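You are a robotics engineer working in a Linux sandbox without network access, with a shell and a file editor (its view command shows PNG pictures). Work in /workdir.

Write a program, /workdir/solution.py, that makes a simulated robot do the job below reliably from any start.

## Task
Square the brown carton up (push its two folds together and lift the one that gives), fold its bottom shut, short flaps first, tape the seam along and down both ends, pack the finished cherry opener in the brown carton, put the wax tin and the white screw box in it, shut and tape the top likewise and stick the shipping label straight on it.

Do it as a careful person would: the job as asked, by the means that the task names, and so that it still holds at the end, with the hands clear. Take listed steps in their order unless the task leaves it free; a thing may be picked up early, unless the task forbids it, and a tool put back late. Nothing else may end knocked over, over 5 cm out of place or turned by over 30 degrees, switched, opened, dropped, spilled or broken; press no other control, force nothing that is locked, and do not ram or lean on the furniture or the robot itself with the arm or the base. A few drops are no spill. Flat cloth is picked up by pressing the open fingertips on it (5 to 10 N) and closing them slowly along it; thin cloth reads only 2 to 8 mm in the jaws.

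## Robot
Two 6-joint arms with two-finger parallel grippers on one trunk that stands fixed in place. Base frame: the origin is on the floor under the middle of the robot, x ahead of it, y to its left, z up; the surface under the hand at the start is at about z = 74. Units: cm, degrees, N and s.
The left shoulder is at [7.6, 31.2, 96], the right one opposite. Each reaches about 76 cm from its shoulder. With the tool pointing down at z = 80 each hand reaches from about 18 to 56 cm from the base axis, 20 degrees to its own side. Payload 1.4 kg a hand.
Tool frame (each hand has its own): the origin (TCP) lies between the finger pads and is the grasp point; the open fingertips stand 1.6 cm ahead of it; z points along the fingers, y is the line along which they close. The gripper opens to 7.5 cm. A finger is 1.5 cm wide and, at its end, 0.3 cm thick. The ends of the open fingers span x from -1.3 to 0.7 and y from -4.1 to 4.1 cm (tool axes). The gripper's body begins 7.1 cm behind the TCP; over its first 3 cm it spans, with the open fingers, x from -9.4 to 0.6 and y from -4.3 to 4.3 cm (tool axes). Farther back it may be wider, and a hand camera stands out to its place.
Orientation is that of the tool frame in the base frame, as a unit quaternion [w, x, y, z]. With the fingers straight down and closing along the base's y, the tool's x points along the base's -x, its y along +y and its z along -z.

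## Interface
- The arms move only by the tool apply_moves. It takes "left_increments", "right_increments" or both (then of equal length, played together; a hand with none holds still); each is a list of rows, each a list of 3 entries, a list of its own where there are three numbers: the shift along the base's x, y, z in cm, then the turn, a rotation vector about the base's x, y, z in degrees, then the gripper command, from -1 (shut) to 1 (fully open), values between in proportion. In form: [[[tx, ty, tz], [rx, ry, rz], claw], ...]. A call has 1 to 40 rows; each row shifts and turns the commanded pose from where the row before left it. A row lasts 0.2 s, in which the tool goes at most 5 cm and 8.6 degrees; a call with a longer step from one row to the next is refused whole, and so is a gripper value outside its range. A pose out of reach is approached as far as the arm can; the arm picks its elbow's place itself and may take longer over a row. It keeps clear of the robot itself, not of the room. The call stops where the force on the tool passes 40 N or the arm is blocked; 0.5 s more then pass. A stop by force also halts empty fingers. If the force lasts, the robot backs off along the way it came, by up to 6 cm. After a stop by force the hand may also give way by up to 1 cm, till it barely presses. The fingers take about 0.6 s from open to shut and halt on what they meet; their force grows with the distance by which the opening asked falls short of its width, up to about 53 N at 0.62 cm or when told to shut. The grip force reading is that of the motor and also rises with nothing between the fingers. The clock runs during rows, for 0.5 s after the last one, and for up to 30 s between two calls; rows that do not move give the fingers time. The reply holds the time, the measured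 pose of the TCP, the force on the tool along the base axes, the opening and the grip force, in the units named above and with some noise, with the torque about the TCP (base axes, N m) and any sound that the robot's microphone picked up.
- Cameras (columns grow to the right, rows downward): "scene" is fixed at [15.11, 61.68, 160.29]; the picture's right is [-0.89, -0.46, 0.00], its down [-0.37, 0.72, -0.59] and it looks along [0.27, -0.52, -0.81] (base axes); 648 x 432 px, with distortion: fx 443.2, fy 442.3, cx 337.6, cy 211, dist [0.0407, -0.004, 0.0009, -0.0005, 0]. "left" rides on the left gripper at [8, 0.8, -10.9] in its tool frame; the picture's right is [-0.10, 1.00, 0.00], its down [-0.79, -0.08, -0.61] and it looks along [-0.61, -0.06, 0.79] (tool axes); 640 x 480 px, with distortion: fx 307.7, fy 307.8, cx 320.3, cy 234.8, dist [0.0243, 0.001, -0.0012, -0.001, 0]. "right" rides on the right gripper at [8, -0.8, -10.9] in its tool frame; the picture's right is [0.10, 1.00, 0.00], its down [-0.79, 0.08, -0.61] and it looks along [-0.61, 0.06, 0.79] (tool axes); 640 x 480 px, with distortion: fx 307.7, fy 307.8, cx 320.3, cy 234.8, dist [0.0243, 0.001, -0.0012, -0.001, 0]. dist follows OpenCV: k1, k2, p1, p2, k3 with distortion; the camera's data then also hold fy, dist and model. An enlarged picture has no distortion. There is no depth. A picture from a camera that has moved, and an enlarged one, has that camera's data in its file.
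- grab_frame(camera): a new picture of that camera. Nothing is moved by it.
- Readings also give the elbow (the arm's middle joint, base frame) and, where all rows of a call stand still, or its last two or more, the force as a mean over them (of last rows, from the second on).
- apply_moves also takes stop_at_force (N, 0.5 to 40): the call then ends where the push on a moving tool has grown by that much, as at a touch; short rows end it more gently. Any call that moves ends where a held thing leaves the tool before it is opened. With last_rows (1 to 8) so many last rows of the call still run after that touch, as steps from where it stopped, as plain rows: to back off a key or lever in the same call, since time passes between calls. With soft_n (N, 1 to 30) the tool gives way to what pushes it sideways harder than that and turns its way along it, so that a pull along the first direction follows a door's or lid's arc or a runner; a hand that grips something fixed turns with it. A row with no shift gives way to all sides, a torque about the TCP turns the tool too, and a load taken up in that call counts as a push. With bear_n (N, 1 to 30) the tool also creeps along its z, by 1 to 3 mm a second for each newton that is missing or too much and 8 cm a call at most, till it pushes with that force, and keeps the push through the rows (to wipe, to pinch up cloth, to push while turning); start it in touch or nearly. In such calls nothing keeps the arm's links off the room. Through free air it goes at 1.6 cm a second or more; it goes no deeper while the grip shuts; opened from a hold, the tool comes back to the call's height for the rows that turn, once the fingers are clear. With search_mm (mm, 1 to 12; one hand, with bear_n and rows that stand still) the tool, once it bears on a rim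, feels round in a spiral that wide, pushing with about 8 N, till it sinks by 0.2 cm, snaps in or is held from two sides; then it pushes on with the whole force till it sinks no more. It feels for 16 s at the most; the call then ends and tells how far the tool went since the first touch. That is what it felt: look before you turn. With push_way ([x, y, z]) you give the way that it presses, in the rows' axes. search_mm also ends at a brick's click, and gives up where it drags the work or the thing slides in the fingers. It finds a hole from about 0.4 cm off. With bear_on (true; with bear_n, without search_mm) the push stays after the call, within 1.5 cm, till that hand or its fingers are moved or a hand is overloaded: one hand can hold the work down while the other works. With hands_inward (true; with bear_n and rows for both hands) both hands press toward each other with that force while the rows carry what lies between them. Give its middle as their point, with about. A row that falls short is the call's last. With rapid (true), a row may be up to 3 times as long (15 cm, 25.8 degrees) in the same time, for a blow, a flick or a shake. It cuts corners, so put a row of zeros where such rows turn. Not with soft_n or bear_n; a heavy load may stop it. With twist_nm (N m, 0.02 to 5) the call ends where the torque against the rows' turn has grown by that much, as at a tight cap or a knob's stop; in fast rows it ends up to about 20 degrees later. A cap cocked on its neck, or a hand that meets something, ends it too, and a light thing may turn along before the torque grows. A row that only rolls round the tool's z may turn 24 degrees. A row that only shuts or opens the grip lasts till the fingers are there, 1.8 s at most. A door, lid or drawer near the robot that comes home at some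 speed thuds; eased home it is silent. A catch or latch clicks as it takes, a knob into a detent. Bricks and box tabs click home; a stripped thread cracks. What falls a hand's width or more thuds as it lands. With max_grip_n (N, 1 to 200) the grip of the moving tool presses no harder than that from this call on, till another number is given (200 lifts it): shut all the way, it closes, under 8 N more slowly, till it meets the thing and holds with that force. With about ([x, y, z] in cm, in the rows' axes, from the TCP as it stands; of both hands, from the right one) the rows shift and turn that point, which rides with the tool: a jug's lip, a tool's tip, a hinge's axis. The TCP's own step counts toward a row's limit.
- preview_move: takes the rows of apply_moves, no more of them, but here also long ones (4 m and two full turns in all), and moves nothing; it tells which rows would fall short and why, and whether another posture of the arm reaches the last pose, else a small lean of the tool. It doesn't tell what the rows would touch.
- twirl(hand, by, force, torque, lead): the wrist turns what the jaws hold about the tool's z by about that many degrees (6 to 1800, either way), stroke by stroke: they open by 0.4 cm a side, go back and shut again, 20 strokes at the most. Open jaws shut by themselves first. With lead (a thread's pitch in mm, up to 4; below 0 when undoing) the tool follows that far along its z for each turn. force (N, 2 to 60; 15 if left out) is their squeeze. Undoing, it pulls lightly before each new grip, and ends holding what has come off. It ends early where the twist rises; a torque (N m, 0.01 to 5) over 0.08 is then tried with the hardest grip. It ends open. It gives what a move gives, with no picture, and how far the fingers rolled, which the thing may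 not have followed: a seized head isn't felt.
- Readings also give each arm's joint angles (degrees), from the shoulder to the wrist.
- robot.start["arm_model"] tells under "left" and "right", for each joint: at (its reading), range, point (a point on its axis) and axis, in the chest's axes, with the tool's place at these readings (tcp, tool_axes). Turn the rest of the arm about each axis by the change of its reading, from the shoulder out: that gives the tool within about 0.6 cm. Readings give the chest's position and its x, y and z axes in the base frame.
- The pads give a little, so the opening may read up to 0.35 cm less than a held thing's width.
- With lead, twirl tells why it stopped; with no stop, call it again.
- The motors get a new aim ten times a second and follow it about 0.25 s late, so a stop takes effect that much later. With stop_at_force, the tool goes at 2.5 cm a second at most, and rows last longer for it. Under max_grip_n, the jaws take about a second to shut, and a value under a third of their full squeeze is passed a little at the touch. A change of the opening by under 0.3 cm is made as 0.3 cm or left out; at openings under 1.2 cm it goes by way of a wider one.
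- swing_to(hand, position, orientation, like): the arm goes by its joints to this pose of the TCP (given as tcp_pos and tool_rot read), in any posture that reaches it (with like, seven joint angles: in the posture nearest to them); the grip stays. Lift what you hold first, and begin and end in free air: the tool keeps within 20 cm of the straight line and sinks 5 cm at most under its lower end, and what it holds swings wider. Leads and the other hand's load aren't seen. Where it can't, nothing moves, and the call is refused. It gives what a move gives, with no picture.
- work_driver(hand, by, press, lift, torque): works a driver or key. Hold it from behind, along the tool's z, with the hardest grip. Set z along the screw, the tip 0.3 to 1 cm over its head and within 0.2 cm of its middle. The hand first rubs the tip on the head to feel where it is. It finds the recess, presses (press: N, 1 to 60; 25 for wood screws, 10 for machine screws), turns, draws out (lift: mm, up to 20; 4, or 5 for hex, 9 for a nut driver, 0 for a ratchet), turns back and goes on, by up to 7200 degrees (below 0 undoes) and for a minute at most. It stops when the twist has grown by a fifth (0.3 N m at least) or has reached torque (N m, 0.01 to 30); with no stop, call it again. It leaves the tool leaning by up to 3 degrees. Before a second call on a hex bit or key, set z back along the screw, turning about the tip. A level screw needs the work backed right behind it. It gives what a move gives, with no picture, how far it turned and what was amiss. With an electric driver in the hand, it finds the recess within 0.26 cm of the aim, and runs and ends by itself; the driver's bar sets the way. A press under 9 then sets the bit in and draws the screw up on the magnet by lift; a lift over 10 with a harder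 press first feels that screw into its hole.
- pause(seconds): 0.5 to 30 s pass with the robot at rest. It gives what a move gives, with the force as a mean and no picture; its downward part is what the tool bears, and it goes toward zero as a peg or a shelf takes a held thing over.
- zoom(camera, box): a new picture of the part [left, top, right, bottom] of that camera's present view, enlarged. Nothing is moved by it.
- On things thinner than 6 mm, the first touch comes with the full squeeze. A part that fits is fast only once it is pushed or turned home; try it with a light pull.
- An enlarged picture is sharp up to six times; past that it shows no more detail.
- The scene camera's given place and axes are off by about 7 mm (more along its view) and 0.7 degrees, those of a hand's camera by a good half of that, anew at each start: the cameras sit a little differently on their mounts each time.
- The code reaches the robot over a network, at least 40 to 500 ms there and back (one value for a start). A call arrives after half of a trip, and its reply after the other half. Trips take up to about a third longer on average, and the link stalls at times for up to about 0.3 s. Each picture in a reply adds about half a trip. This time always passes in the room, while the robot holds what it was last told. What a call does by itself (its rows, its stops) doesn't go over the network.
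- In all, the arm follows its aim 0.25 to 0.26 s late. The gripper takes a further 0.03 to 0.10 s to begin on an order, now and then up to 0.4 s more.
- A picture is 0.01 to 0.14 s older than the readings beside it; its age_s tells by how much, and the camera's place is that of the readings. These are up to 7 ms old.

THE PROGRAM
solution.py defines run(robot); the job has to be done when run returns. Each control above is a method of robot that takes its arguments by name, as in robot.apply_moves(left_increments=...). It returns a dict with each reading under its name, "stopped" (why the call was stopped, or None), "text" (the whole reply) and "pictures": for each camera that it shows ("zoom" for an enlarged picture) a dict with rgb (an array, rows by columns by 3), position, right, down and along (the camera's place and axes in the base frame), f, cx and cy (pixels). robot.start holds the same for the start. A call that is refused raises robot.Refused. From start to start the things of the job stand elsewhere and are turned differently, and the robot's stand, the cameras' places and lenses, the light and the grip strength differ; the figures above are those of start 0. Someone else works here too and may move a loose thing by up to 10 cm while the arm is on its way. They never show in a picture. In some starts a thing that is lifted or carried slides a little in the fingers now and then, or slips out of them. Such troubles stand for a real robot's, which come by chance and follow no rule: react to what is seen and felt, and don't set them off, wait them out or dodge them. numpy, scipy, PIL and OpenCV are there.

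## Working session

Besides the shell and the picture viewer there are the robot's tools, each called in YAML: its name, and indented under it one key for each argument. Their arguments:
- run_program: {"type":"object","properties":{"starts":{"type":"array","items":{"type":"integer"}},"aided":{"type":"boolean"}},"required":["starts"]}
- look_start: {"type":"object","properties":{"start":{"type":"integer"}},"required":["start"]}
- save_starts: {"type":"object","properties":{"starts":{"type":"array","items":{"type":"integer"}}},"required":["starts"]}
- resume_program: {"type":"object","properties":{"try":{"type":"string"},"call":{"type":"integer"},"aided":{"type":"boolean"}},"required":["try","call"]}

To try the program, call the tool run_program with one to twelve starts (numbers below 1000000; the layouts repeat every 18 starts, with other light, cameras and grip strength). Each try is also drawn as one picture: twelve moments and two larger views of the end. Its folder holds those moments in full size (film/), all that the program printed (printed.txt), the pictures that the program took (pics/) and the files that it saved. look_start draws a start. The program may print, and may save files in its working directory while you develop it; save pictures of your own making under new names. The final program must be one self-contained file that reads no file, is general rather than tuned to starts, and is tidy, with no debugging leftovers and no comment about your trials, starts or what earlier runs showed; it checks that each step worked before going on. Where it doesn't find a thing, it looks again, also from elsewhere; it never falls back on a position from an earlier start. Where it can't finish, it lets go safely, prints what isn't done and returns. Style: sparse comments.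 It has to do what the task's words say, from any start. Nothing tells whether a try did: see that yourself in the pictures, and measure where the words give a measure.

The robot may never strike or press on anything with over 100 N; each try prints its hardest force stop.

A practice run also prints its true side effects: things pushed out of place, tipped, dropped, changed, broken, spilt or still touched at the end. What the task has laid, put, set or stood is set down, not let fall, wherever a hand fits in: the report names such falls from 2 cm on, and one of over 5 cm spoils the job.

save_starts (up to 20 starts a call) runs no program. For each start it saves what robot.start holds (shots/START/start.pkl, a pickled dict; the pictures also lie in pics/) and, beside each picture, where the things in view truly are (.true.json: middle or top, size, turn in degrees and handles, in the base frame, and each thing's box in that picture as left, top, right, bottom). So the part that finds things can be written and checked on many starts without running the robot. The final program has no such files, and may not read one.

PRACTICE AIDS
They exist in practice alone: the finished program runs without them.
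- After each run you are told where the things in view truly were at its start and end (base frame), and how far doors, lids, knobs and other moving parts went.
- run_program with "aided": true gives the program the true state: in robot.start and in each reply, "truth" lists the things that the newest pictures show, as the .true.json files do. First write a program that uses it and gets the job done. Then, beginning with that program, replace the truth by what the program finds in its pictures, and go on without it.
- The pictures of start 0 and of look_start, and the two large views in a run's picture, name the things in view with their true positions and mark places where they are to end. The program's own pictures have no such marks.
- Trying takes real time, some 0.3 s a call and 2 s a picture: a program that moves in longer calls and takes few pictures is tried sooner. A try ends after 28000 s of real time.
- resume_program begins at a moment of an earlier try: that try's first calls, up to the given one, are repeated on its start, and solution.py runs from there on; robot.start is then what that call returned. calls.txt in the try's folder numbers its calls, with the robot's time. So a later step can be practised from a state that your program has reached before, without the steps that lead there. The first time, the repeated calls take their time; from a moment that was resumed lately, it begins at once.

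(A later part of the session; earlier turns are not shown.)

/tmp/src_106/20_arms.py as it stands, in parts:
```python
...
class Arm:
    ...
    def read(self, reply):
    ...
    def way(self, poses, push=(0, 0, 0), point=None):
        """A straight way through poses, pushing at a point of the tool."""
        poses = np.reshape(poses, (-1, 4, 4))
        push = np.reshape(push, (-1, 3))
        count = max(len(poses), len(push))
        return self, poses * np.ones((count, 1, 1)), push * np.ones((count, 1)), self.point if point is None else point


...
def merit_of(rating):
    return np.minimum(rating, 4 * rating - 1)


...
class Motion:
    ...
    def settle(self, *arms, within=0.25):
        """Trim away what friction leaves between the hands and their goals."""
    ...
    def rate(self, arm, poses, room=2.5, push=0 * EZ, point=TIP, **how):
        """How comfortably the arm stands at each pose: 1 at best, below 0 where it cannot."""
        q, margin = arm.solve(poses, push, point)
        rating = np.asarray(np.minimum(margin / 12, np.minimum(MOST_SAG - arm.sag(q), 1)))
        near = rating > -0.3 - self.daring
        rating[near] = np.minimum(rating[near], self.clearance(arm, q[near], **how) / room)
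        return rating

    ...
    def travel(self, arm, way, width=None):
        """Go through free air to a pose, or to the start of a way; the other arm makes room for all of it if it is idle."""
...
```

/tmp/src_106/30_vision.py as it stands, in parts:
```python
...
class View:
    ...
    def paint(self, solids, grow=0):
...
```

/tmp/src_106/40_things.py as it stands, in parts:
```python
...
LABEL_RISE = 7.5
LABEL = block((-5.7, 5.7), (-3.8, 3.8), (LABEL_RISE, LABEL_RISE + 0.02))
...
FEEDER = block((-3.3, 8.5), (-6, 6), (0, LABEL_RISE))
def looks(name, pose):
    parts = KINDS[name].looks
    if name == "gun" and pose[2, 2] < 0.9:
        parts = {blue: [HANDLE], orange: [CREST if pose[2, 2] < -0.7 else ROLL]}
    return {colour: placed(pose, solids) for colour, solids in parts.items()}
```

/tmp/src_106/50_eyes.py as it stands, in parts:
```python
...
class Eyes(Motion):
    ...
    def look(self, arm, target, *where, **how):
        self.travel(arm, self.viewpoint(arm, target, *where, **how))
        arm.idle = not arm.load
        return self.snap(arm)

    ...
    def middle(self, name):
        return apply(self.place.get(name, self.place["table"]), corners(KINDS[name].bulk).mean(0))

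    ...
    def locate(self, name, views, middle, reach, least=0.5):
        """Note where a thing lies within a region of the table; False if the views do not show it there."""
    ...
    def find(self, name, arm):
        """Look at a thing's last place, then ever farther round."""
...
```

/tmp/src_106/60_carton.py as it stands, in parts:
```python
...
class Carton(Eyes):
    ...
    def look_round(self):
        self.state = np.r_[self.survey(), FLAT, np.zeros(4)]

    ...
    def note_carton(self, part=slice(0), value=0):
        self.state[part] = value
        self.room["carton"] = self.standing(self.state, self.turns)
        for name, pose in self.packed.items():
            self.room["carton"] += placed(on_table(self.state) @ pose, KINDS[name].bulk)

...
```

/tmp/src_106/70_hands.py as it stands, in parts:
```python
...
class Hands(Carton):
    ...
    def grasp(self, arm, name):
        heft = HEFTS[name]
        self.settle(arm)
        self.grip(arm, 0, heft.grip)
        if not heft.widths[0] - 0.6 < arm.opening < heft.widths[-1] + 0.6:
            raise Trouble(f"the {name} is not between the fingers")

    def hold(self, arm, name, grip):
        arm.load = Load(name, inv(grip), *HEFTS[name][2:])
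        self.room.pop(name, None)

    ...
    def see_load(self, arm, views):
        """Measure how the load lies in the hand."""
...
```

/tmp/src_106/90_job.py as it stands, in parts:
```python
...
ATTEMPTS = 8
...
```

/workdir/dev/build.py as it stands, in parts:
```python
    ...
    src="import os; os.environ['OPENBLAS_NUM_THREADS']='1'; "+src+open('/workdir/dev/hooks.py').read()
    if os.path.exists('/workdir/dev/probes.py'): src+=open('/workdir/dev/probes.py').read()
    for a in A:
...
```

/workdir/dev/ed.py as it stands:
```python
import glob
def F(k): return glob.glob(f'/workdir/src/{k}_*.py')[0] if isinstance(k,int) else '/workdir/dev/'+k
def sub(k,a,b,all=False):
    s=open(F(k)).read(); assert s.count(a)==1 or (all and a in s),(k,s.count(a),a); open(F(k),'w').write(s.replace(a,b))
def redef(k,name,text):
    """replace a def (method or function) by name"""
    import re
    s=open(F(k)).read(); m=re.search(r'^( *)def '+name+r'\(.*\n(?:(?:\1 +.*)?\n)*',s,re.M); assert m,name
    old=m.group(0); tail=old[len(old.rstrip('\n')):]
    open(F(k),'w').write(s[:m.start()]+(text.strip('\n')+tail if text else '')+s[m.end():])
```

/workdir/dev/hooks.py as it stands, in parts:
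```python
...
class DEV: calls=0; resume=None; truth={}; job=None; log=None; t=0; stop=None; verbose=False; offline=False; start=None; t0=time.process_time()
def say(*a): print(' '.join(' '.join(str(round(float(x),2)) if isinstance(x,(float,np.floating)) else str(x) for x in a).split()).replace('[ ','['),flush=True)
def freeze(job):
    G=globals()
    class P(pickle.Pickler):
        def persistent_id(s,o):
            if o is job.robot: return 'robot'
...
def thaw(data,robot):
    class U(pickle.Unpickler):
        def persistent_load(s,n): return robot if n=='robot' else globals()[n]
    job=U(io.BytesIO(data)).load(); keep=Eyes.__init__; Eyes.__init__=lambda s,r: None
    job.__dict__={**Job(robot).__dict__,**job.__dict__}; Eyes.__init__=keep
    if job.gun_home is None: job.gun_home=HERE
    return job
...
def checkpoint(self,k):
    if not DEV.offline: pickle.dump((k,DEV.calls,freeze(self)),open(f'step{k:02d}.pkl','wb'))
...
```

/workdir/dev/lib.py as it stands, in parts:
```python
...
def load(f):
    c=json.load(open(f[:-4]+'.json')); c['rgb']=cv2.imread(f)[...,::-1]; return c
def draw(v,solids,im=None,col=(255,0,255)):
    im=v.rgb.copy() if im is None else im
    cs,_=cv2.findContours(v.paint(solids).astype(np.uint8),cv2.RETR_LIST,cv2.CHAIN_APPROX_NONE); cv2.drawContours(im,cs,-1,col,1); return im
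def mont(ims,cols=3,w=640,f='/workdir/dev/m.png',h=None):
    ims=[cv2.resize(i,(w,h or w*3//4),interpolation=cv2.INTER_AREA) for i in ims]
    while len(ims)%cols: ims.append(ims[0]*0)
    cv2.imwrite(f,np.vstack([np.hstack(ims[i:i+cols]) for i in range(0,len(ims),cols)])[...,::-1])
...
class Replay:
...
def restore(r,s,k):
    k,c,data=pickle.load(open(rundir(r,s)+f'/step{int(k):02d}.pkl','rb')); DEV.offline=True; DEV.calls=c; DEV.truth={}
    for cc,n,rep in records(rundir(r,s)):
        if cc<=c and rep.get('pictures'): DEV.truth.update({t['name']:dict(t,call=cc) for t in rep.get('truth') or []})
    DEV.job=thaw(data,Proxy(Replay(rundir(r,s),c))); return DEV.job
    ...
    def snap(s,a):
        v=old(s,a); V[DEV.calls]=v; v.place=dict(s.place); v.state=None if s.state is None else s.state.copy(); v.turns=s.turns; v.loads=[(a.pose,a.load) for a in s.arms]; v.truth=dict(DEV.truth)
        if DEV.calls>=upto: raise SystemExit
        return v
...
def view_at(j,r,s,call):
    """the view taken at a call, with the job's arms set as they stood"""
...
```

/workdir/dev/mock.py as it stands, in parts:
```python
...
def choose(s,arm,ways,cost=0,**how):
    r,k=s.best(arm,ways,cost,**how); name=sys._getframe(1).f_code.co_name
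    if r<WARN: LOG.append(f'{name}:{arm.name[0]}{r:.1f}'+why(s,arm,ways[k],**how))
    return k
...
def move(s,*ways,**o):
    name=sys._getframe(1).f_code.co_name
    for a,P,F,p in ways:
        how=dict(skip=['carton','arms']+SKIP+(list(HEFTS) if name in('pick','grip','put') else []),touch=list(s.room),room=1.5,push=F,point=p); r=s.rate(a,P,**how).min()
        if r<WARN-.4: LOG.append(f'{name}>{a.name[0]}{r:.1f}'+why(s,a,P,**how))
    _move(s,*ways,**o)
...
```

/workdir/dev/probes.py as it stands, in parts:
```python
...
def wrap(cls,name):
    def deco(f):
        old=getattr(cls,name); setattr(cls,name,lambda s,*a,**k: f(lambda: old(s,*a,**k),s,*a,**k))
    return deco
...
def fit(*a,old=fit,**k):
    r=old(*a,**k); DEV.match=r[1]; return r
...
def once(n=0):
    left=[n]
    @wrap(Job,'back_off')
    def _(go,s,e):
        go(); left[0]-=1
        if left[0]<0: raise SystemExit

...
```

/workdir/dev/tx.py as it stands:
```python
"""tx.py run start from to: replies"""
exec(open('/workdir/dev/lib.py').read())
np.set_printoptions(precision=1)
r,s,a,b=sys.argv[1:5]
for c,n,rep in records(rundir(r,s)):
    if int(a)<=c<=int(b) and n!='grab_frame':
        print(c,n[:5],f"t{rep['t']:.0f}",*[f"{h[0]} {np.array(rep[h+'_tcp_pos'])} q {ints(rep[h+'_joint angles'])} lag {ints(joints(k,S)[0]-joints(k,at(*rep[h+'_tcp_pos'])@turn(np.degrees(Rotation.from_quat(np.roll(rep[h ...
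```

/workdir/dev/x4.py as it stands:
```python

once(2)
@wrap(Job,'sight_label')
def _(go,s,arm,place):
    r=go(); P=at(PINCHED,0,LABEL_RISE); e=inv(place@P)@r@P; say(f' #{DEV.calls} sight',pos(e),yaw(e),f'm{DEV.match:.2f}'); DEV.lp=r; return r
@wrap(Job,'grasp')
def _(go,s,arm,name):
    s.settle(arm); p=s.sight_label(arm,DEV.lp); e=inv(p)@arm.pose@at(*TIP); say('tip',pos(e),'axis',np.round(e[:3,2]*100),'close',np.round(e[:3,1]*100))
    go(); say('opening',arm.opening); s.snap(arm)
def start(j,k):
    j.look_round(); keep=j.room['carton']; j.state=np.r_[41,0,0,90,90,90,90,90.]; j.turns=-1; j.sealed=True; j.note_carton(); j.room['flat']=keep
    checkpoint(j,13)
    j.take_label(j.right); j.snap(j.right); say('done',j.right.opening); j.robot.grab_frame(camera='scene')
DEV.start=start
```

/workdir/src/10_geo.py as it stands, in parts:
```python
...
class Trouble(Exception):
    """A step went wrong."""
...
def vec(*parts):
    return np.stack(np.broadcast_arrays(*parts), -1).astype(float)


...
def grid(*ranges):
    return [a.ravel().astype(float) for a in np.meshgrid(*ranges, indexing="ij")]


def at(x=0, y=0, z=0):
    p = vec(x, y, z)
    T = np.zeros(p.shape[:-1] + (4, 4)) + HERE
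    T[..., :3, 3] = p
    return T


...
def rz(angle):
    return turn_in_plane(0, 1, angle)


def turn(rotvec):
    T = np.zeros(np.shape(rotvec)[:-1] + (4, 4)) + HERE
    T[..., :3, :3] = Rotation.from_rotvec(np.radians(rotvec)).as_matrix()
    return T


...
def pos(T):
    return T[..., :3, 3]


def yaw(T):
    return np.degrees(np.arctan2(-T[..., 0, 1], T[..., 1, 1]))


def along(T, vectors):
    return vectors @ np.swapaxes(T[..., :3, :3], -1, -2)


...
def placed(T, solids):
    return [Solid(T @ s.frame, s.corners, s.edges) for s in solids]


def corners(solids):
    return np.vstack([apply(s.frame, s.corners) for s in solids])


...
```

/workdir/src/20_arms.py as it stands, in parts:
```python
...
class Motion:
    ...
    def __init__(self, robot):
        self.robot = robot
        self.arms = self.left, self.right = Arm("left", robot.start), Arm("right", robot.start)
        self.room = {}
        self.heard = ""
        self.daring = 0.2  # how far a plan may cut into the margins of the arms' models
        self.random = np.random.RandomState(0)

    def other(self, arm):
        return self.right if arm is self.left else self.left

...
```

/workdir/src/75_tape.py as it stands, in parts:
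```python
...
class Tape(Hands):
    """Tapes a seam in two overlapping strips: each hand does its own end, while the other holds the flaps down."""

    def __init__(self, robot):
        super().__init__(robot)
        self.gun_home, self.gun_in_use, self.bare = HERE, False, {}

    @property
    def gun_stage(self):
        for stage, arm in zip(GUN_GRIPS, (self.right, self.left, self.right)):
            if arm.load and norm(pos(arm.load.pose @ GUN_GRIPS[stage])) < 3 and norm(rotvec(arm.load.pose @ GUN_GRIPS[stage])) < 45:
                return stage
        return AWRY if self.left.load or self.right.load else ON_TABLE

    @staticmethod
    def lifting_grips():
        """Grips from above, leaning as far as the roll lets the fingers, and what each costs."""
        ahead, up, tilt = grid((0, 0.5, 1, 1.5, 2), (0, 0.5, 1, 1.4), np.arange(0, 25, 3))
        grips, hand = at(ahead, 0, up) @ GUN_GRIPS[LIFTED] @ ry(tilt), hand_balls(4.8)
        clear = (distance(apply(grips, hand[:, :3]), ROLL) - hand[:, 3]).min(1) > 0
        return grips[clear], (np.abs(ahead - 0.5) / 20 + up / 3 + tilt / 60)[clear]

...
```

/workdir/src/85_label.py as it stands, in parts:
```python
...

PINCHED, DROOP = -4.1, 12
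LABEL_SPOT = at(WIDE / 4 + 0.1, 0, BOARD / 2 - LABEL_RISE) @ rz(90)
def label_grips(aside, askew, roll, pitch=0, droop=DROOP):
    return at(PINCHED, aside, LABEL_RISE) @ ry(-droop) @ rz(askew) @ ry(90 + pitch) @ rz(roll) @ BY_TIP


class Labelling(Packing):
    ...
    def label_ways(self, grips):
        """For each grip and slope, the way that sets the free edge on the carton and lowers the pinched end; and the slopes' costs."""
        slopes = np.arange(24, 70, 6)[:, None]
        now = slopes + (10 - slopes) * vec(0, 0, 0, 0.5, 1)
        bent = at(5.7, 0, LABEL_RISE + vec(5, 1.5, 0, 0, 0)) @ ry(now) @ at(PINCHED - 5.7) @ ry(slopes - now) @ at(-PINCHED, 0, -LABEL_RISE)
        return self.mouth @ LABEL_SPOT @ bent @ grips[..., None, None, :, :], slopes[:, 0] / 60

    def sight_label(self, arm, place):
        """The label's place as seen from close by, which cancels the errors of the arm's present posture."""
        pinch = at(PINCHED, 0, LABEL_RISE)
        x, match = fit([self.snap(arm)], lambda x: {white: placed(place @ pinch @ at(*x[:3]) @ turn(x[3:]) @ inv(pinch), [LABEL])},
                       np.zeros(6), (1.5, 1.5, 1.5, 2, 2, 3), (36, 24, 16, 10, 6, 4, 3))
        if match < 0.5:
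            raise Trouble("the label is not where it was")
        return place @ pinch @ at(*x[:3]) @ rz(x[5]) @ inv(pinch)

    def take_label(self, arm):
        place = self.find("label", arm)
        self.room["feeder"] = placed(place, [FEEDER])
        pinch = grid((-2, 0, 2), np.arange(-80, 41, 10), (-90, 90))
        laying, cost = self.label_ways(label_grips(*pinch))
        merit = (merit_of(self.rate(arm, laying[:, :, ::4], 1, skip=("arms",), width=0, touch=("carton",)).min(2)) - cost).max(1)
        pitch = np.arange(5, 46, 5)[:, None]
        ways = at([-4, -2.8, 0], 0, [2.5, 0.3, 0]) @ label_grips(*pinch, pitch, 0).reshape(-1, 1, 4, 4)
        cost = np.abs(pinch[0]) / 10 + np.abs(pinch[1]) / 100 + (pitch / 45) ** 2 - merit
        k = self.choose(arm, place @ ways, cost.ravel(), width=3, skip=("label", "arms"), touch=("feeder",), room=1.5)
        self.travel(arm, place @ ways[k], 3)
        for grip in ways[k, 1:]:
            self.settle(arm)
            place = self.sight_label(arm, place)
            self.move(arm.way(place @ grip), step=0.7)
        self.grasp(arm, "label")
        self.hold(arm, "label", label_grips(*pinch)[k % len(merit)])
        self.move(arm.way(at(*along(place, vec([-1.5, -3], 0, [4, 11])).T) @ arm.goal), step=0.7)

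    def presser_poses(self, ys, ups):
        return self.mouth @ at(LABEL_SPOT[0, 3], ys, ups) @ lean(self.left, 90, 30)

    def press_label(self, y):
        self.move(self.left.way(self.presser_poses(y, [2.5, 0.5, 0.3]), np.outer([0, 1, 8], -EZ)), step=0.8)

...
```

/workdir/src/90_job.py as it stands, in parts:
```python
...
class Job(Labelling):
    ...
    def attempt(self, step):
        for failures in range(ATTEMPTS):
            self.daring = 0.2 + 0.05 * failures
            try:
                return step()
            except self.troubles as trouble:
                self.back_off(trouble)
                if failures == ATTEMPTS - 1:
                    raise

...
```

```bash
cd /workdir && grep -n "daring" src/*.py dev/*.py | cut -c1-160; cat > /tmp/e.py <<'E'
exec(open('/workdir/dev/ed.py').read())
redef(85,'sight_label','''
    def sight_label(self, arm, place):
        """The label's place as seen from close by, which cancels the errors of the arm's present posture."""
        view, pinch = self.snap(arm), at(PINCHED, 0, LABEL_RISE)
        view.hidden |= view.paint(looks("leaflet", self.place["leaflet"])[white], 12)
        x, match = fit([view], lambda x: {white: placed(place @ pinch @ at(*x[:3]) @ turn(x[3:]) @ inv(pinch), [LABEL])},
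                       np.zeros(6), (1, 1, 1, 2, 2, 2), (36, 24, 16, 10, 6, 4, 3))
        if match < 0.5 and self.failures < 2:
            raise Trouble("the label is not where it was")
        return place if match < 0.5 else place @ pinch @ at(*x[:3]) @ rz(x[5]) @ inv(pinch)
''')
redef(85,'take_label','''
    def take_label(self, arm):
        """The lower finger goes under the label's end and lifts it to the hand's own slant before the fingers shut."""
        place = self.find("label", arm)
        self.room["feeder"] = placed(place, [FEEDER])
        pinch = grid((-2, 0, 2), np.arange(-80, 41, 10), (-90, 90))
        laying, cost = self.label_ways(label_grips(*pinch))
        merit = (merit_of(self.rate(arm, laying[:, :, ::4], 1, skip=("arms",), width=0, touch=("carton",)).min(2)) - cost).max(1)
        pitch = np.arange(5, 46, 5)[:, None]
        grips = label_grips(*pinch, pitch, 0).reshape(-1, 1, 4, 4)
        lift = (STIFF_END - PINCHED) * grips[..., 0, 1] / grips[..., 2, 1]
        ways = at([-4, -2.8, 0, 0.1], 0, vec(2.5, 0, -0.1, 0) + lift * vec(0, 0, 0, 1)) @ grips
        cost = np.abs(pinch[0]) / 10 + np.abs(pinch[1]) / 100 + (pitch / 45) ** 2 - merit
        k = self.choose(arm, place @ ways, cost.ravel(), width=3.3, skip=("label", "arms"), touch=("feeder",), room=1.5)
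        self.travel(arm, place @ ways[k], 3.3)
        for pose in ways[k, 1:3]:
            self.settle(arm)
            place = self.sight_label(arm, place)
            self.move(arm.way(place @ pose), step=0.7)
        self.move(arm.way(place @ ways[k, 3]), step=0.4)
        self.grasp(arm, "label")
        self.hold(arm, "label", label_grips(*pinch)[k % len(merit)])
        self.move(arm.way(at(*along(place, vec([-1.5, -3], 0, [3, 10])).T) @ arm.goal), step=0.7)
''')
sub(85,"PINCHED, DROOP = -4.1, 12","PINCHED, STIFF_END, DROOP = -4.1, -2.1, 12")
sub(20,"        self.daring = 0.2  # how far a plan may cut into the margins of the arms' models\n","        self.failures = 0\n")
sub(20,"    def other(self, arm):\n",'''    @property
    def daring(self):
        """How far a plan may cut into the margins of the arms' models."""
        return 0.2 + 0.05 * self.failures

    def other(self, arm):
''')
sub(90,'''        for failures in range(ATTEMPTS):
            self.daring = 0.2 + 0.05 * failures
''','''        for failures in range(ATTEMPTS):
            self.failures = failures
''')
open('/workdir/dev/x4.py','w').write('''
once(2)
@wrap(Job,'grasp')
def _(go,s,arm,name):
    s.settle(arm); p=arm.pose; s.snap(arm)
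    go(); say('opening',arm.opening,'jolt',pos(arm.pose-p)); s.snap(arm)
def start(j,k):
    j.look_round(); keep=j.room['carton']; j.state=np.r_[41,0,0,90,90,90,90,90.]; j.turns=-1; j.sealed=True; j.note_carton(); j.room['flat']=keep
    checkpoint(j,13)
    arm=j.right; j.take_label(arm); j.snap(arm)
    ways, cost = j.label_ways(inv(arm.load.pose))
    k = j.choose(arm, ways, cost, skip=("arms",), touch=("carton",), room=1)
    j.travel(arm, ways[k]); j.settle(arm)
    j.see_load(arm, [j.look(j.left, corners(placed(arm.pose @ arm.load.pose, [LABEL])), (22, 30), vec(0, 0.5, 1), 20)])
DEV.start=start
''')
open('/workdir/dev/probes.py','a').write('''
@wrap(Job,'sight_label')
def _(go,s,arm,place):
    r=go(); P=at(PINCHED,0,LABEL_RISE); e=inv(place@P)@r@P; say(f' #{DEV.calls} sight',pos(e),yaw(e),f'm{DEV.match:.2f}'); return r
''')
E
python3 /tmp/e.py; cat > /tmp/a.py <<'E'
exec(open('/workdir/dev/lib.py').read())
ims=[]
for s,cs in ((5,[40]),(214,[41,44]),(201,[41,44]),(11,[41])):
    j=restore(107,s,13); v=view_at(j,107,s,38); j.locate('label',[v],j.middle('label'),30); pl=j.place['label']
    for c in cs:
        v=view_at(j,107,s,c); j.snap=lambda a: v; pl=j.sight_label(j.right,pl); im=v.rgb.copy(); im[v.hidden]//=2; ims.append(draw(v,placed(pl,[LABEL]),im))
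mont(ims,3,420)
E
dev/py /tmp/a.py; python3 dev/build.py x4.py
```

```text
src/20_arms.py:188:        self.daring = 0.2  # how far a plan may cut into the margins of the arms' models
src/20_arms.py:306:        near = rating > -0.3 - self.daring
src/20_arms.py:313:        k = np.argmax(merit_of(rating) - cost - (rating < -self.daring))
src/20_arms.py:318:        if rating < -self.daring:
src/60_carton.py:284:        if rating < -0.1 - self.daring:
src/80_pack.py:111:        if rating < -0.5 - self.daring:
src/90_job.py:53:            self.daring = 0.2 + 0.05 * failures
#38 locate label 75 -30 -35
2322 linesTraceback (most recent call last):
  File "/tmp/a.py", line 6, in <module>
    v=view_at(j,107,s,c); j.snap=lambda a: v; pl=j.sight_label(j.right,pl); im=v.rgb.copy(); im[v.hidden]//=2; ims.append(draw(v,placed(pl,[LABEL]),im))
                                                 ~~~~~~~~~~~~~^^^^^^^^^^^^
  File "probes.py", line 15, in <lambda>
  File "probes.py", line 109, in _
  File "probes.py", line 15, in <lambda>
  File "/workdir/src/85_label.py", line 29, in sight_label
    if match < 0.5 and self.failures < 2:
                       ^^^^^^^^^^^^^
AttributeError: 'Job' object has no attribute 'failures'
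```

View /workdir/dev/m.png

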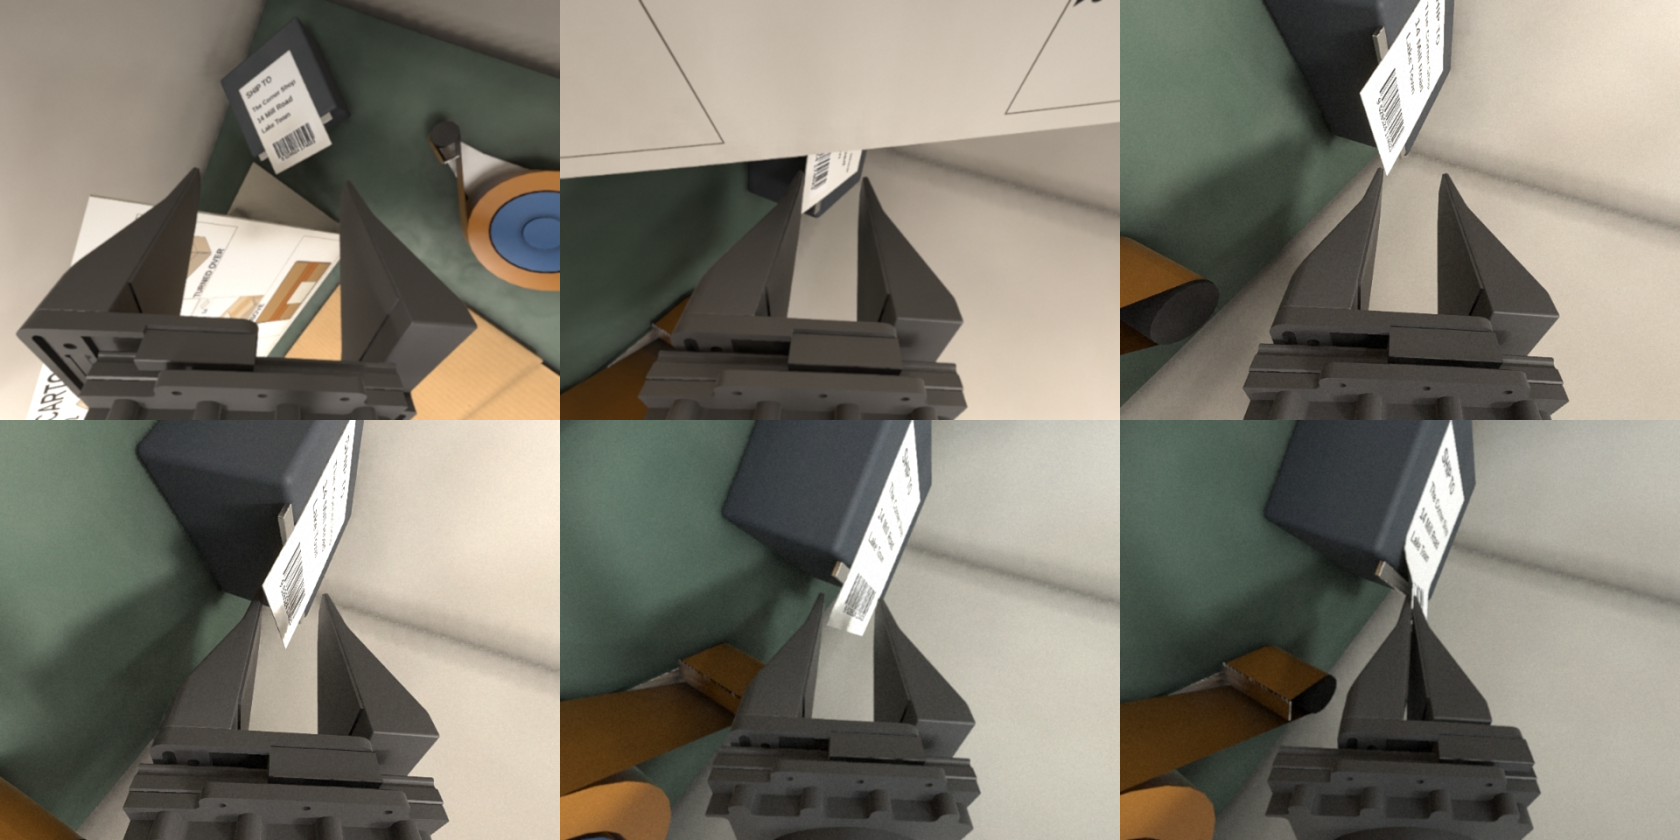

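```bash
cd /workdir && sed -i "s/    if job.gun_home is None: job.gun_home=HERE/    if job.gun_home is None: job.gun_home=HERE\n    job.__dict__.setdefault('failures',0)/" dev/hooks.py && sed -i "s/j=restore(107,s,13);/j=restore(107,s,13); j.failures=2;/" /tmp/a.py && dev/py /tmp/a.py
```

```text
#38 locate label 75 -30 -35
#40 sight [-0. 0. 0.] 0.0 m0.43
#38 locate label 71 -37 22
#41 sight [-0.5 -0.3 -0.4] -0.34 m0.93
#44 sight [0.1 0.3 -0. ] -0.14 m0.82
#38 locate label 55 -46 34
#41 sight [-0.1 -0.1 -0.4] -0.39 m0.91
#44 sight [0. 0.1 -0.1] -0.25 m0.85
#38 locate label 78 -38 6
#41 sight [-0.2 -0.4 -0.1] -0.02 m1.01
```

View /workdir/dev/m.png

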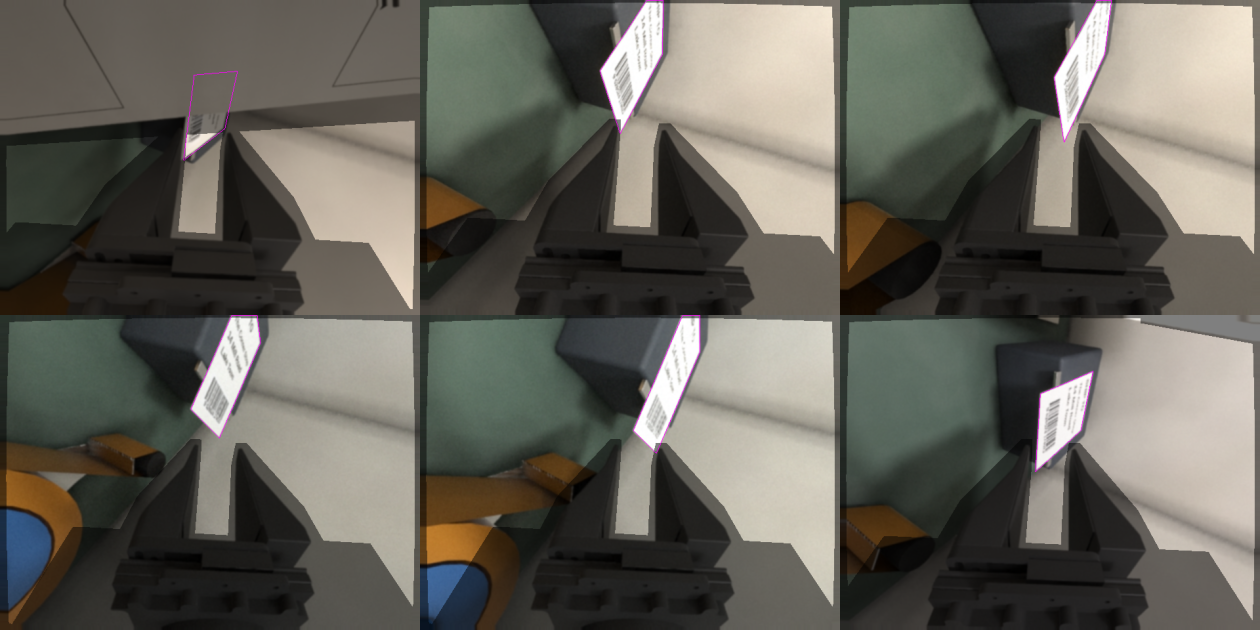

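```bash
cd /workdir && cat > /tmp/e.py <<'E'
exec(open('/workdir/dev/ed.py').read())
sub(85,"[white], 12)","[white], 5)")
sub(85,"if match < 0.5 and self.failures < 2","if match < 0.4 and self.failures < 2")
sub(85,"return place if match < 0.5 else","return place if match < 0.4 else")
E
python3 /tmp/e.py; python3 dev/build.py x4.py
```

```text
2323 lines
```

run_program:
  starts: [201,214,5,206]

```text
start 201: the program ran to its end; ended at 111 s after 58 calls; force stops 0; side effects: order label is still touched; picture: runs/108_start201/film.png
truly, at the start (base frame, cm): brown carton middle [30.9, -8.0, 74.2], turned -78.0 degrees; finished cherry opener middle [32.4, 24.4, 76.0], turned -175.0 degrees; brown carton inside top [25.6, -9.1, 82.6], turned -78.0 degrees; wax tin middle [59.4, 26.0, 75.1], turned 79.0 degrees; white screw box middle [54.5, 17.3, 75.0], turned -101.0 degrees; shipping label middle [55.5, -46.0, 81.5], turned -56.0 degrees; brown carton back wall middle [34.2, -24.1, 75.1], turned to 178.0 degrees (shut 90.0, open 0.0); brown carton back top flap middle [44.3, -22.0, 75.1], turned to 0.0 degrees (shut 90.0, open 0.0); brown carton back bottom flap middle [24.2, -26.2, 75.1], turned to 0.0 degrees (shut 90.0, open 0.0); brown carton left top flap middle [39.2, 0.7, 74.9], turned to 0.0 degrees (shut 90.0, open 0.0); brown carton left wall middle [29.6, -1.3, 74.9], turned to 2.0 degrees (shut 90.0, open 0.0); brown carton front top flap middle [41.0, -5.9, 74.2], turned to 0.0 degrees (shut 90.0, open 0.0); brown carton front bottom flap middle [20.9, -10.0, 74.2], turned to 0.0 degrees (shut 90.0, open 0.0); brown carton left bottom flap middle [19.9, -3.3, 74.9], turned to 0.0 degrees (shut 90.0, open 0.0);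 leaflet middle [61.2, -13.2, 87.3], turned -90.0 degrees; blue tape gun middle [30.4, -47.6, 76.9], turned 10.0 degrees
truly, at the end (base frame, cm): brown carton middle [30.9, -8.0, 74.2], turned -78.0 degrees; finished cherry opener middle [32.4, 24.4, 76.0], turned -175.0 degrees; wax tin middle [59.4, 26.0, 75.1], turned 79.0 degrees; white screw box middle [54.5, 17.3, 75.0], turned -101.0 degrees; shipping label middle [47.0, 2.0, 96.1], turned -4.0 degrees; brown carton left top flap middle [39.2, 0.7, 74.9], turned to 0.0 degrees (shut 90.0, open 0.0); brown carton front top flap middle [41.0, -5.9, 74.2], turned to 0.0 degrees (shut 90.0, open 0.0); leaflet middle [61.2, -13.2, 87.3], turned -90.0 degrees; brown carton left wall middle [29.6, -1.3, 74.9], turned to 2.0 degrees (shut 90.0, open 0.0); brown carton back top flap middle [44.3, -22.0, 75.1], turned to 0.0 degrees (shut 90.0, open 0.0); brown carton left bottom flap middle [19.9, -3.3, 74.9], turned to 0.0 degrees (shut 90.0, open 0.0); brown carton back wall middle [34.2, -24.1, 75.1], turned to 178.0 degrees (shut 90.0, open 0.0); brown carton front bottom flap middle [20.9, -10.0, 74.2], turned to 0.0 degrees (shut 90.0, open 0.0); brown carton back bottom flap middle [24.2, -26.2, 75.1], turned to 0.0 degrees (shut 90.0, open 0.0)
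truly, parts that move: brown carton back wall turns from 90 (shut) to 0 (open) degrees: 178 at the start, 178 to 178 on the way, 178 at the end; brown carton back top flap turns from 90 (shut) to 0 (open) degrees: 0 at the start, 0 to 0 on the way, 0 at the end; brown carton back bottom flap turns from 90 (shut) to 0 (open) degrees: 0 at the start, 0 to 0 on the way, 0 at the end; brown carton left top flap turns from 90 (shut) to 0 (open) degrees: 0 at the start, 0 to 0 on the way, 0 at the end; brown carton left wall turns from 90 (shut) to 0 (open) degrees: 2 at the start, 2 to 2 on the way, 2 at the end; brown carton front top flap turns from 90 (shut) to 0 (open) degrees: 0 at the start, 0 to 0 on the way, 0 at the end; brown carton front bottom flap turns from 90 (shut) to 0 (open) degrees: 0 at the start, 0 to 0 on the way, 0 at the end; brown carton left bottom flap turns from 90 (shut) to 0 (open) degrees: 0 at the start, 0 to 0 on the way, 0 at the end

start 214: the program ran to its end; ended at 111 s after 56 calls; force stops 0; side effects: order label is still touched; picture: runs/108_start214/film.png
truly, at the start (base frame, cm): brown carton middle [42.1, 4.2, 74.2], turned -76.0 degrees; finished cherry opener middle [37.1, 37.5, 76.0], turned -179.0 degrees; brown carton inside top [36.8, 2.9, 82.6], turned -76.0 degrees; wax tin middle [67.7, 38.3, 75.1], turned -147.0 degrees; white screw box middle [57.1, 31.0, 75.0], turned 116.0 degrees; shipping label middle [72.0, -35.8, 81.5], turned -66.0 degrees; brown carton front bottom flap middle [32.1, 1.7, 74.2], turned to 0.0 degrees (shut 90.0, open 0.0); brown carton back bottom flap middle [36.0, -14.3, 75.1], turned to 0.0 degrees (shut 90.0, open 0.0); brown carton left bottom flap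 middle [30.9, 8.4, 74.9], turned to 0.0 degrees (shut 90.0, open 0.0); brown carton left wall middle [40.5, 10.8, 74.9], turned to 2.0 degrees (shut 90.0, open 0.0); brown carton back wall middle [46.0, -11.8, 75.1], turned to 178.0 degrees (shut 90.0, open 0.0); brown carton left top flap middle [50.1, 13.1, 74.9], turned to 0.0 degrees (shut 90.0, open 0.0); brown carton front top flap middle [52.0, 6.6, 74.2], turned to 0.0 degrees (shut 90.0, open 0.0); brown carton back top flap middle [56.0, -9.4, 75.1], turned to 0.0 degrees (shut 90.0, open 0.0); blue tape gun middle [40.4, -37.6, 76.9], turned 10.0 degrees
truly, at the end (base frame, cm): brown carton middle [42.1, 4.2, 74.2], turned -76.0 degrees; finished cherry opener middle [37.1, 37.5, 76.0], turned -179.0 degrees; brown carton inside top [36.8, 2.9, 82.6], turned -76.0 degrees; wax tin middle [67.7, 38.3, 75.1], turned -147.0 degrees; white screw box middle [57.1, 31.0, 75.0], turned 116.0 degrees; shipping label middle [45.6, 2.2, 95.1], turned 0.0 degrees; brown carton back wall middle [46.0, -11.8, 75.1], turned to 178.0 degrees (shut 90.0, open 0.0); brown carton front top flap middle [52.0, 6.6, 74.2], turned to 0.0 degrees (shut 90.0, open 0.0); brown carton back top flap middle [56.0, -9.4, 75.1], turned to 0.0 degrees (shut 90.0, open 0.0); brown carton left wall middle [40.5, 10.8, 74.9], turned to 2.0 degrees (shut 90.0, open 0.0); brown carton front bottom flap middle [32.1, 1.7, 74.2], turned to 0.0 degrees (shut 90.0, open 0.0); brown carton back bottom flap middle [36.0, -14.3, 75.1], turned to 0.0 degrees (shut 90.0, open 0.0); brown carton left top flap middle [50.1, 13.1, 74.9], turned to 0.0 degrees (shut 90.0, open 0.0); brown carton left bottom flap middle [30.9, 8.4, 74.9], turned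 to 0.0 degrees (shut 90.0, open 0.0); leaflet middle [72.6, -0.1, 87.3], turned -89.0 degrees; blue tape gun middle [40.4, -37.6, 76.9], turned 10.0 degrees
truly, parts that move: brown carton front bottom flap turns from 90 (shut) to 0 (open) degrees: 0 at the start, 0 to 0 on the way, 0 at the end; brown carton back bottom flap turns from 90 (shut) to 0 (open) degrees: 0 at the start, 0 to 0 on the way, 0 at the end; brown carton left bottom flap turns from 90 (shut) to 0 (open) degrees: 0 at the start, 0 to 0 on the way, 0 at the end; brown carton left wall turns from 90 (shut) to 0 (open) degrees: 2 at the start, 2 to 2 on the way, 2 at the end; brown carton back wall turns from 90 (shut) to 0 (open) degrees: 178 at the start, 178 to 178 on the way, 178 at the end; brown carton left top flap turns from 90 (shut) to 0 (open) degrees: 0 at the start, 0 to 0 on the way, 0 at the end; brown carton front top flap turns from 90 (shut) to 0 (open) degrees: 0 at the start, 0 to 0 on the way, 0 at the end; brown carton back top flap turns from 90 (shut) to 0 (open) degrees: 0 at the start, 0 to 0 on the way, 0 at the end

start 5: the program ran to its end; ended at 86 s after 43 calls; force stops 0; side effects: none; picture: runs/108_start5/film.png
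truly, at the start (base frame, cm): brown carton middle [47.1, 11.8, 74.2], turned -93.0 degrees; finished cherry opener middle [43.7, 41.6, 76.0], turned -179.0 degrees; brown carton inside top [41.6, 12.0, 82.6], turned -93.0 degrees; wax tin middle [68.8, 29.9, 75.1], turned 39.0 degrees; white screw box middle [76.6, 39.2, 75.0], turned -104.0 degrees; shipping label middle [76.1, -29.7, 81.5], turned -125.0 degrees; brown carton back bottom flap middle [36.0, -4.2, 75.1], turned to 0.0 degrees (shut 90.0, open 0.0); brown carton back wall middle [46.3, -4.7, 75.1], turned to 178.0 degrees (shut 90.0, open 0.0); brown carton front bottom flap middle [36.8, 12.3, 74.2], turned to 0.0 degrees (shut 90.0, open 0.0); brown carton left bottom flap middle [37.5, 19.0, 74.9], turned to 0.0 degrees (shut 90.0, open 0.0); brown carton left wall middle [47.4, 18.5, 74.9], turned to 2.0 degrees (shut 90.0, open 0.0); brown carton back top flap middle [56.5, -5.2, 75.1], turned to 0.0 degrees (shut 90.0, open 0.0); brown carton left top flap middle [57.3, 18.0, 74.9], turned to 0.0 degrees (shut 90.0, open 0.0); blue tape gun middle [45.4, -32.6, 76.9], turned 10.0 degrees; brown carton front top flap middle [57.3, 11.3, 74.2], turned to 0.0 degrees (shut 90.0, open 0.0)
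truly, at the end (base frame, cm): brown carton middle [47.1, 11.8, 74.2], turned -93.0 degrees; finished cherry opener middle [43.7, 41.6, 76.0], turned -179.0 degrees; wax tin middle [68.8, 29.9, 75.1], turned 39.0 degrees; white screw box middle [76.6, 39.2, 75.0], turned -104.0 degrees; shipping label middle [76.1, -29.7, 81.5], turned -125.0 degrees; label feeder middle [78.2, -31.2, 77.7], turned -125.0 degrees; blue tape gun middle [45.4, -32.6, 76.9], turned 10.0 degrees; brown carton back top flap middle [56.5, -5.2, 75.1], turned to 0.0 degrees (shut 90.0, open 0.0); leaflet middle [72.9, 0.7, 87.3], turned -94.0 degrees; brown carton back wall middle [46.3, -4.7, 75.1], turned to 178.0 degrees (shut 90.0, open 0.0); brown carton front top flap middle [57.3, 11.3, 74.2], turned to 0.0 degrees (shut 90.0, open 0.0); brown carton back bottom flap middle [36.0, -4.2, 75.1], turned to 0.0 degrees (shut 90.0, open 0.0); brown carton left bottom flap middle [37.5, 19.0, 74.9], turned to 0.0 degrees (shut 90.0, open 0.0)
truly, parts that move: brown carton back bottom flap turns from 90 (shut) to 0 (open) degrees: 0 at the start, 0 to 0 on the way, 0 at the end; brown carton back wall turns from 90 (shut) to 0 (open) degrees: 178 at the start, 178 to 178 on the way, 178 at the end; brown carton front bottom flap turns from 90 (shut) to 0 (open) degrees: 0 at the start, 0 to 0 on the way, 0 at the end; brown carton left bottom flap turns from 90 (shut) to 0 (open) degrees: 0 at the start, 0 to 0 on the way, 0 at the end; brown carton left wall turns from 90 (shut) to 0 (open) degrees: 2 at the start, 2 to 2 on the way, 2 at the end; brown carton back top flap turns from 90 (shut) to 0 (open) degrees: 0 at the start, 0 to 0 on the way, 0 at the end; brown carton left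 top flap turns from 90 (shut) to 0 (open) degrees: 0 at the start, 0 to 0 on the way, 0 at the end; brown carton front top flap turns from 90 (shut) to 0 (open) degrees: 0 at the start, 0 to 0 on the way, 0 at the end

start 206: the program ran to its end; ended at 108 s after 56 calls; force stops 0; side effects: order label is still touched; picture: runs/108_start206/film.png
truly, at the start (base frame, cm): brown carton middle [31.0, 2.0, 74.2], turned -86.0 degrees; finished cherry opener middle [29.5, 33.7, 76.0], turned 179.0 degrees; brown carton inside top [25.6, 1.6, 82.6], turned -86.0 degrees; wax tin middle [57.7, 39.3, 75.1], turned -120.0 degrees; white screw box middle [52.1, 27.1, 75.0], turned 43.0 degrees; shipping label middle [61.6, -34.7, 81.5], turned -93.0 degrees; brown carton front bottom flap middle [20.8, 1.2, 74.2], turned to 0.0 degrees (shut 90.0, open 0.0); brown carton back wall middle [32.3, -14.4, 75.1], turned to 178.0 degrees (shut 90.0, open 0.0); brown carton back bottom flap middle [22.1, -15.2, 75.1], turned to 0.0 degrees (shut 90.0, open 0.0); brown carton left wall middle [30.5, 8.8, 74.9], turned to 2.0 degrees (shut 90.0, open 0.0); brown carton left bottom flap middle [20.7, 8.0, 74.9], turned to 0.0 degrees (shut 90.0, open 0.0); brown carton front top flap middle [41.2, 2.8, 74.2], turned to 0.0 degrees (shut 90.0, open 0.0); brown carton back top flap middle [42.5, -13.6, 75.1], turned to 0.0 degrees (shut 90.0, open 0.0); brown carton left top flap middle [40.3, 9.5, 74.9], turned to 0.0 degrees (shut 90.0, open 0.0); leaflet middle [58.8, -2.3, 87.3], turned -85.0 degrees; blue tape gun middle [30.4, -37.6, 76.9], turned 10.0 degrees
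truly, at the end (base frame, cm): brown carton middle [31.0, 2.0, 74.2], turned -86.0 degrees; finished cherry opener middle [29.5, 33.7, 76.0], turned 179.0 degrees; brown carton inside top [25.6, 1.6, 82.6], turned -86.0 degrees; white screw box middle [52.1, 27.1, 75.0], turned 43.0 degrees; shipping label middle [45.9, 1.4, 95.5], turned 0.0 degrees; leaflet middle [58.8, -2.3, 87.3], turned -85.0 degrees; brown carton front top flap middle [41.2, 2.8, 74.2], turned to 0.0 degrees (shut 90.0, open 0.0); brown carton back top flap middle [42.5, -13.6, 75.1], turned to 0.0 degrees (shut 90.0, open 0.0); brown carton left top flap middle [40.3, 9.5, 74.9], turned to 0.0 degrees (shut 90.0, open 0.0); brown carton back wall middle [32.3, -14.4, 75.1], turned to 178.0 degrees (shut 90.0, open 0.0); brown carton left wall middle [30.5, 8.8, 74.9], turned to 2.0 degrees (shut 90.0, open 0.0); brown carton front bottom flap middle [20.8, 1.2, 74.2], turned to 0.0 degrees (shut 90.0, open 0.0); brown carton back bottom flap middle [22.1, -15.2, 75.1], turned to 0.0 degrees (shut 90.0, open 0.0); brown carton left bottom flap middle [20.7, 8.0, 74.9], turned to 0.0 degrees (shut 90.0, open 0.0); blue tape gun middle [30.4, -37.6, 76.9], turned 10.0 degrees; label feeder middle [64.2, -34.9, 77.7], turned -93.0 degrees
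truly, parts that move: brown carton front bottom flap turns from 90 (shut) to 0 (open) degrees: 0 at the start, 0 to 0 on the way, 0 at the end; brown carton back wall turns from 90 (shut) to 0 (open) degrees: 178 at the start, 178 to 178 on the way, 178 at the end; brown carton back bottom flap turns from 90 (shut) to 0 (open) degrees: 0 at the start, 0 to 0 on the way, 0 at the end; brown carton left wall turns from 90 (shut) to 0 (open) degrees: 2 at the start, 2 to 2 on the way, 2 at the end; brown carton left bottom flap turns from 90 (shut) to 0 (open) degrees: 0 at the start, 0 to 0 on the way, 0 at the end; brown carton front top flap turns from 90 (shut) to 0 (open) degrees: 0 at the start, 0 to 0 on the way, 0 at the end; brown carton back top flap turns from 90 (shut) to 0 (open) degrees: 0 at the start, 0 to 0 on the way, 0 at the end; brown carton left top flap turns from 90 (shut) to 0 (open) degrees: 0 at the start, 0 to 0 on the way, 0 at the end
```

```bash
cd /workdir; for s in 201 214 206 5; do echo == $s; grep -v '^ *$' runs/108_start$s/printed.txt | cut -c1-170 | grep -v "locate [^l]" | tail -5; done; sed -n '/== 12/,$p' runs/106_start204/printed.txt | cut -c1-200 | head -30; dev/py dev/tx.py 106 204 618 640 r | cut -c1-170
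```

```text
== 201
#38 locate label 55 -46 34
#41 sight [-0.2 -0.1 -0.3] -0.32 m0.92
#44 sight [0.1 0.1 -0.3] -0.53 m0.74
opening 0.41 jolt [-0.1 0.1 -0.2]
#58 load r [-0.1 0.2 0.5] [-0.5 -5.9 0.7] m0.78
== 214
#38 locate label 71 -37 22
#41 sight [-0.5 -0.3 -0.4] -0.43 m0.90
#44 sight [0.1 0.3 -0. ] -0.08 m0.81
opening 0.02 jolt [0.1 0.1 0.2]
#56 load r [0.3 0.1 0.1] [0.1 -2.6 -0.8] m1.00
== 206
#38 locate label 61 -35 -2
#41 sight [0.3 -0.1 -0.3] -0.28 m1.02
#44 sight [0. 0. -0.2] 0.23 m1.00
opening 0.02 jolt [0.2 -0.1 0.2]
#56 load r [-0. 0.2 0.3] [0.4 0.1 -0.8] m0.73
== 5
    old=getattr(cls,name); setattr(cls,name,lambda s,*a,**k: f(lambda: old(s,*a,**k),s,*a,**k))
                                                                       ~~~^^^^^^^^^^
  File "solution.py", line 1973, in sight_label
    raise Trouble("the label is not where it was")
<run_path>.Trouble: the label is not where it was
== 12 tape the top #541 t1139 cpu51
#549 see k-1 [37.3 -0.3 -1.3] 89 54 97 53 93 d [-0. -0.1 -0. ] m0.97/1
#549 tape _________ _________
#559 see k-1 [41.8 4. -1.2] 89 54 97 53 93 d [-0.2 0. -1.2] m0.98/1
#561 locate gun 54 -43 7
#566 picked gun r t0 y0 w2.18 0 0 2 [-0.4 0.1 -0.5]
#569 load r [-0.1 -0. -0. ] [-0. 0.8 0.6] m0.69
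#582 see k-1 [41.7 4. -0.9] 89 53 97 53 93 d [-0.1 -0. 0.3] m1.00/1
#586 load l [0. -0.1 -1. ] [-0.2 -0. -1.4] m0.56
#609 snap send<move<lay_strip<<lambda>
#609 strip left RRRRRRRRR
#612 load l [0.2 -0.3 -0.3] [0.2 -3.2 2.8] m0.70
#620 droop r
#626 see k-1 [42.2 4.3 -0.7] 89 94 90 96 90 d [0.4 0.2 0.2] m0.95/1
#630 load r [0.3 -0. -0.4] [0.2 -3.3 1.1] m0.69
#635 strip right
#635 !! the right hand meets something settle<lay_strip<tape_seam
#645 see k-1 [42.2 4.2 -0.8] 89 94 90 93 90 d [-0. -0.1 -0.1] m0.88/1
#649 strip right
#649 !! the gun was not seen in the hand see_load<lay_strip<tape_seam
#657 see k-1 [42.1 4.3 -0.8] 89 96 90 93 90 d [-0. 0. 0.1] m0.77/1
#661 strip right
#661 !! the gun was not seen in the hand see_load<lay_strip<tape_seam
#669 see k-1 [42.2 4.1 -0.9] 89 93 90 93 90 d [0. -0.1 -0.1] m0.96/1
#673 strip right
#673 !! the gun was not seen in the hand see_load<lay_strip<tape_seam
#681 see k-1 [41.9 4.2 -0.8] 89 90 90 95 90 d [-0.3 0.1 0.1] m0.75/9
#685 strip right
#685 !! the gun was not seen in the hand see_load<lay_strip<tape_seam
#693 see k-1 [42. 4.3 -0.8] 89 89 90 89 90 d [0.1 0. 0.1] m0.94/1
618 apply t1304 r [ 21.1   3.8 119.3] q 45 -22 0 118 -5 34 -13 lag 0 -1 -2 -5 1 0 F -1 0 -4 o2.18 g56 |  
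619 apply t1305 r [ 21.1   3.8 119.3] q 45 -22 0 118 -5 34 -13 lag 0 -1 -2 -5 1 0 F -1 0 -5 o2.18 g55 |  
620 apply t1310 r [ 40.8 -18.7 108.6] q 31 -29 0 145 -24 121 7 lag 0 -1 -3 -11 0 -1 F 0 0 0 o2.18 g55 | stopped in row 19 (right hand): the arm was blocked; the commanded
621 swing t1311 r [ 40.8 -18.7 108.6] q 31 -29 0 145 -24 121 7 lag 0 -1 -1 -5 0 0 F -1 0 0 o2.18 g56 |  
622 swing t1312 r [ 41.2 -18.5 111.8] q 31 -29 0 144 -30 121 7 lag 0 -1 -2 -5 0 0 F 0 0 -1 o2.18 g55 |  
623 apply t1315 r [ 41.2 -18.5 111.8] q 31 -29 0 144 -30 121 7 lag 0 -1 -2 -5 0 0 F 0 0 -1 o2.18 g55 |  
625 apply t1317 r [ 41.2 -18.5 111.8] q 31 -29 0 144 -30 121 7 lag 0 -1 -2 -5 0 0 F 0 0 0 o2.18 g55 |  
627 apply t1320 r [ 41.2 -18.5 111.8] q 31 -29 0 144 -30 121 7 lag 0 -1 -2 -5 0 0 F 0 1 0 o2.18 g55 |  
629 apply t1322 r [ 41.2 -18.5 111.8] q 31 -29 0 144 -30 121 7 lag 0 -1 -2 -5 0 0 F 1 0 0 o2.18 g55 |  
631 apply t1325 r [ 41.2 -18.5 111.9] q 31 -29 0 144 -30 121 7 lag 0 -1 -1 -5 0 0 F 0 0 1 o2.18 g55 |  
632 apply t1328 r [ 41.2 -18.5 111.9] q 31 -29 0 144 -30 121 7 lag 0 -1 -2 -5 0 0 F 0 0 0 o2.18 g55 |  
633 apply t1331 r [ 42.7 -17.5 107.1] q 32 -16 0 153 -59 124 6 lag 0 0 0 2 1 1 F 1 -1 -2 o2.16 g55 |  rip
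634 apply t1333 r [ 42.7 -17.6 107. ] q 31 -15 0 154 -60 123 7 lag 1 1 0 4 2 1 F -2 -2 1 o2.16 g55 |  
635 apply t1334 r [ 42.6 -17.2 107. ] q 32 -15 0 154 -60 122 7 lag 1 2 1 6 2 1 F 1 -3 3 o2.16 g55 |  
636 apply t1338 r [ 42.7 -17.2 107.3] q 32 -15 0 154 -62 122 7 lag 1 -1 0 -1 1 2 F 1 0 -2 o2.16 g55 |  
637 apply t1339 r [ 42.7 -17.2 107.3] q 32 -15 0 154 -62 122 7 lag 1 -1 0 -1 1 2 F 0 -2 -1 o2.16 g55 |  
638 swing t1340 r [ 42.7 -17.2 107.3] q 32 -15 0 154 -62 122 7 lag 1 -1 0 -1 1 2 F 0 0 -2 o2.16 g55 |  
639 apply t1343 r [ 41.7 -20.2 107.1] q 24 -21 0 160 -62 112 11 lag 0 -1 0 -1 0 -2 F -1 0 -3 o2.16 g55 |  
640 swing t1343 r [ 41.6 -19.6 106.9] q 24 -20 0 160 -64 111 12 lag 0 0 0 -2 1 1 F -1 -1 1 o2.16 g55 |  
```

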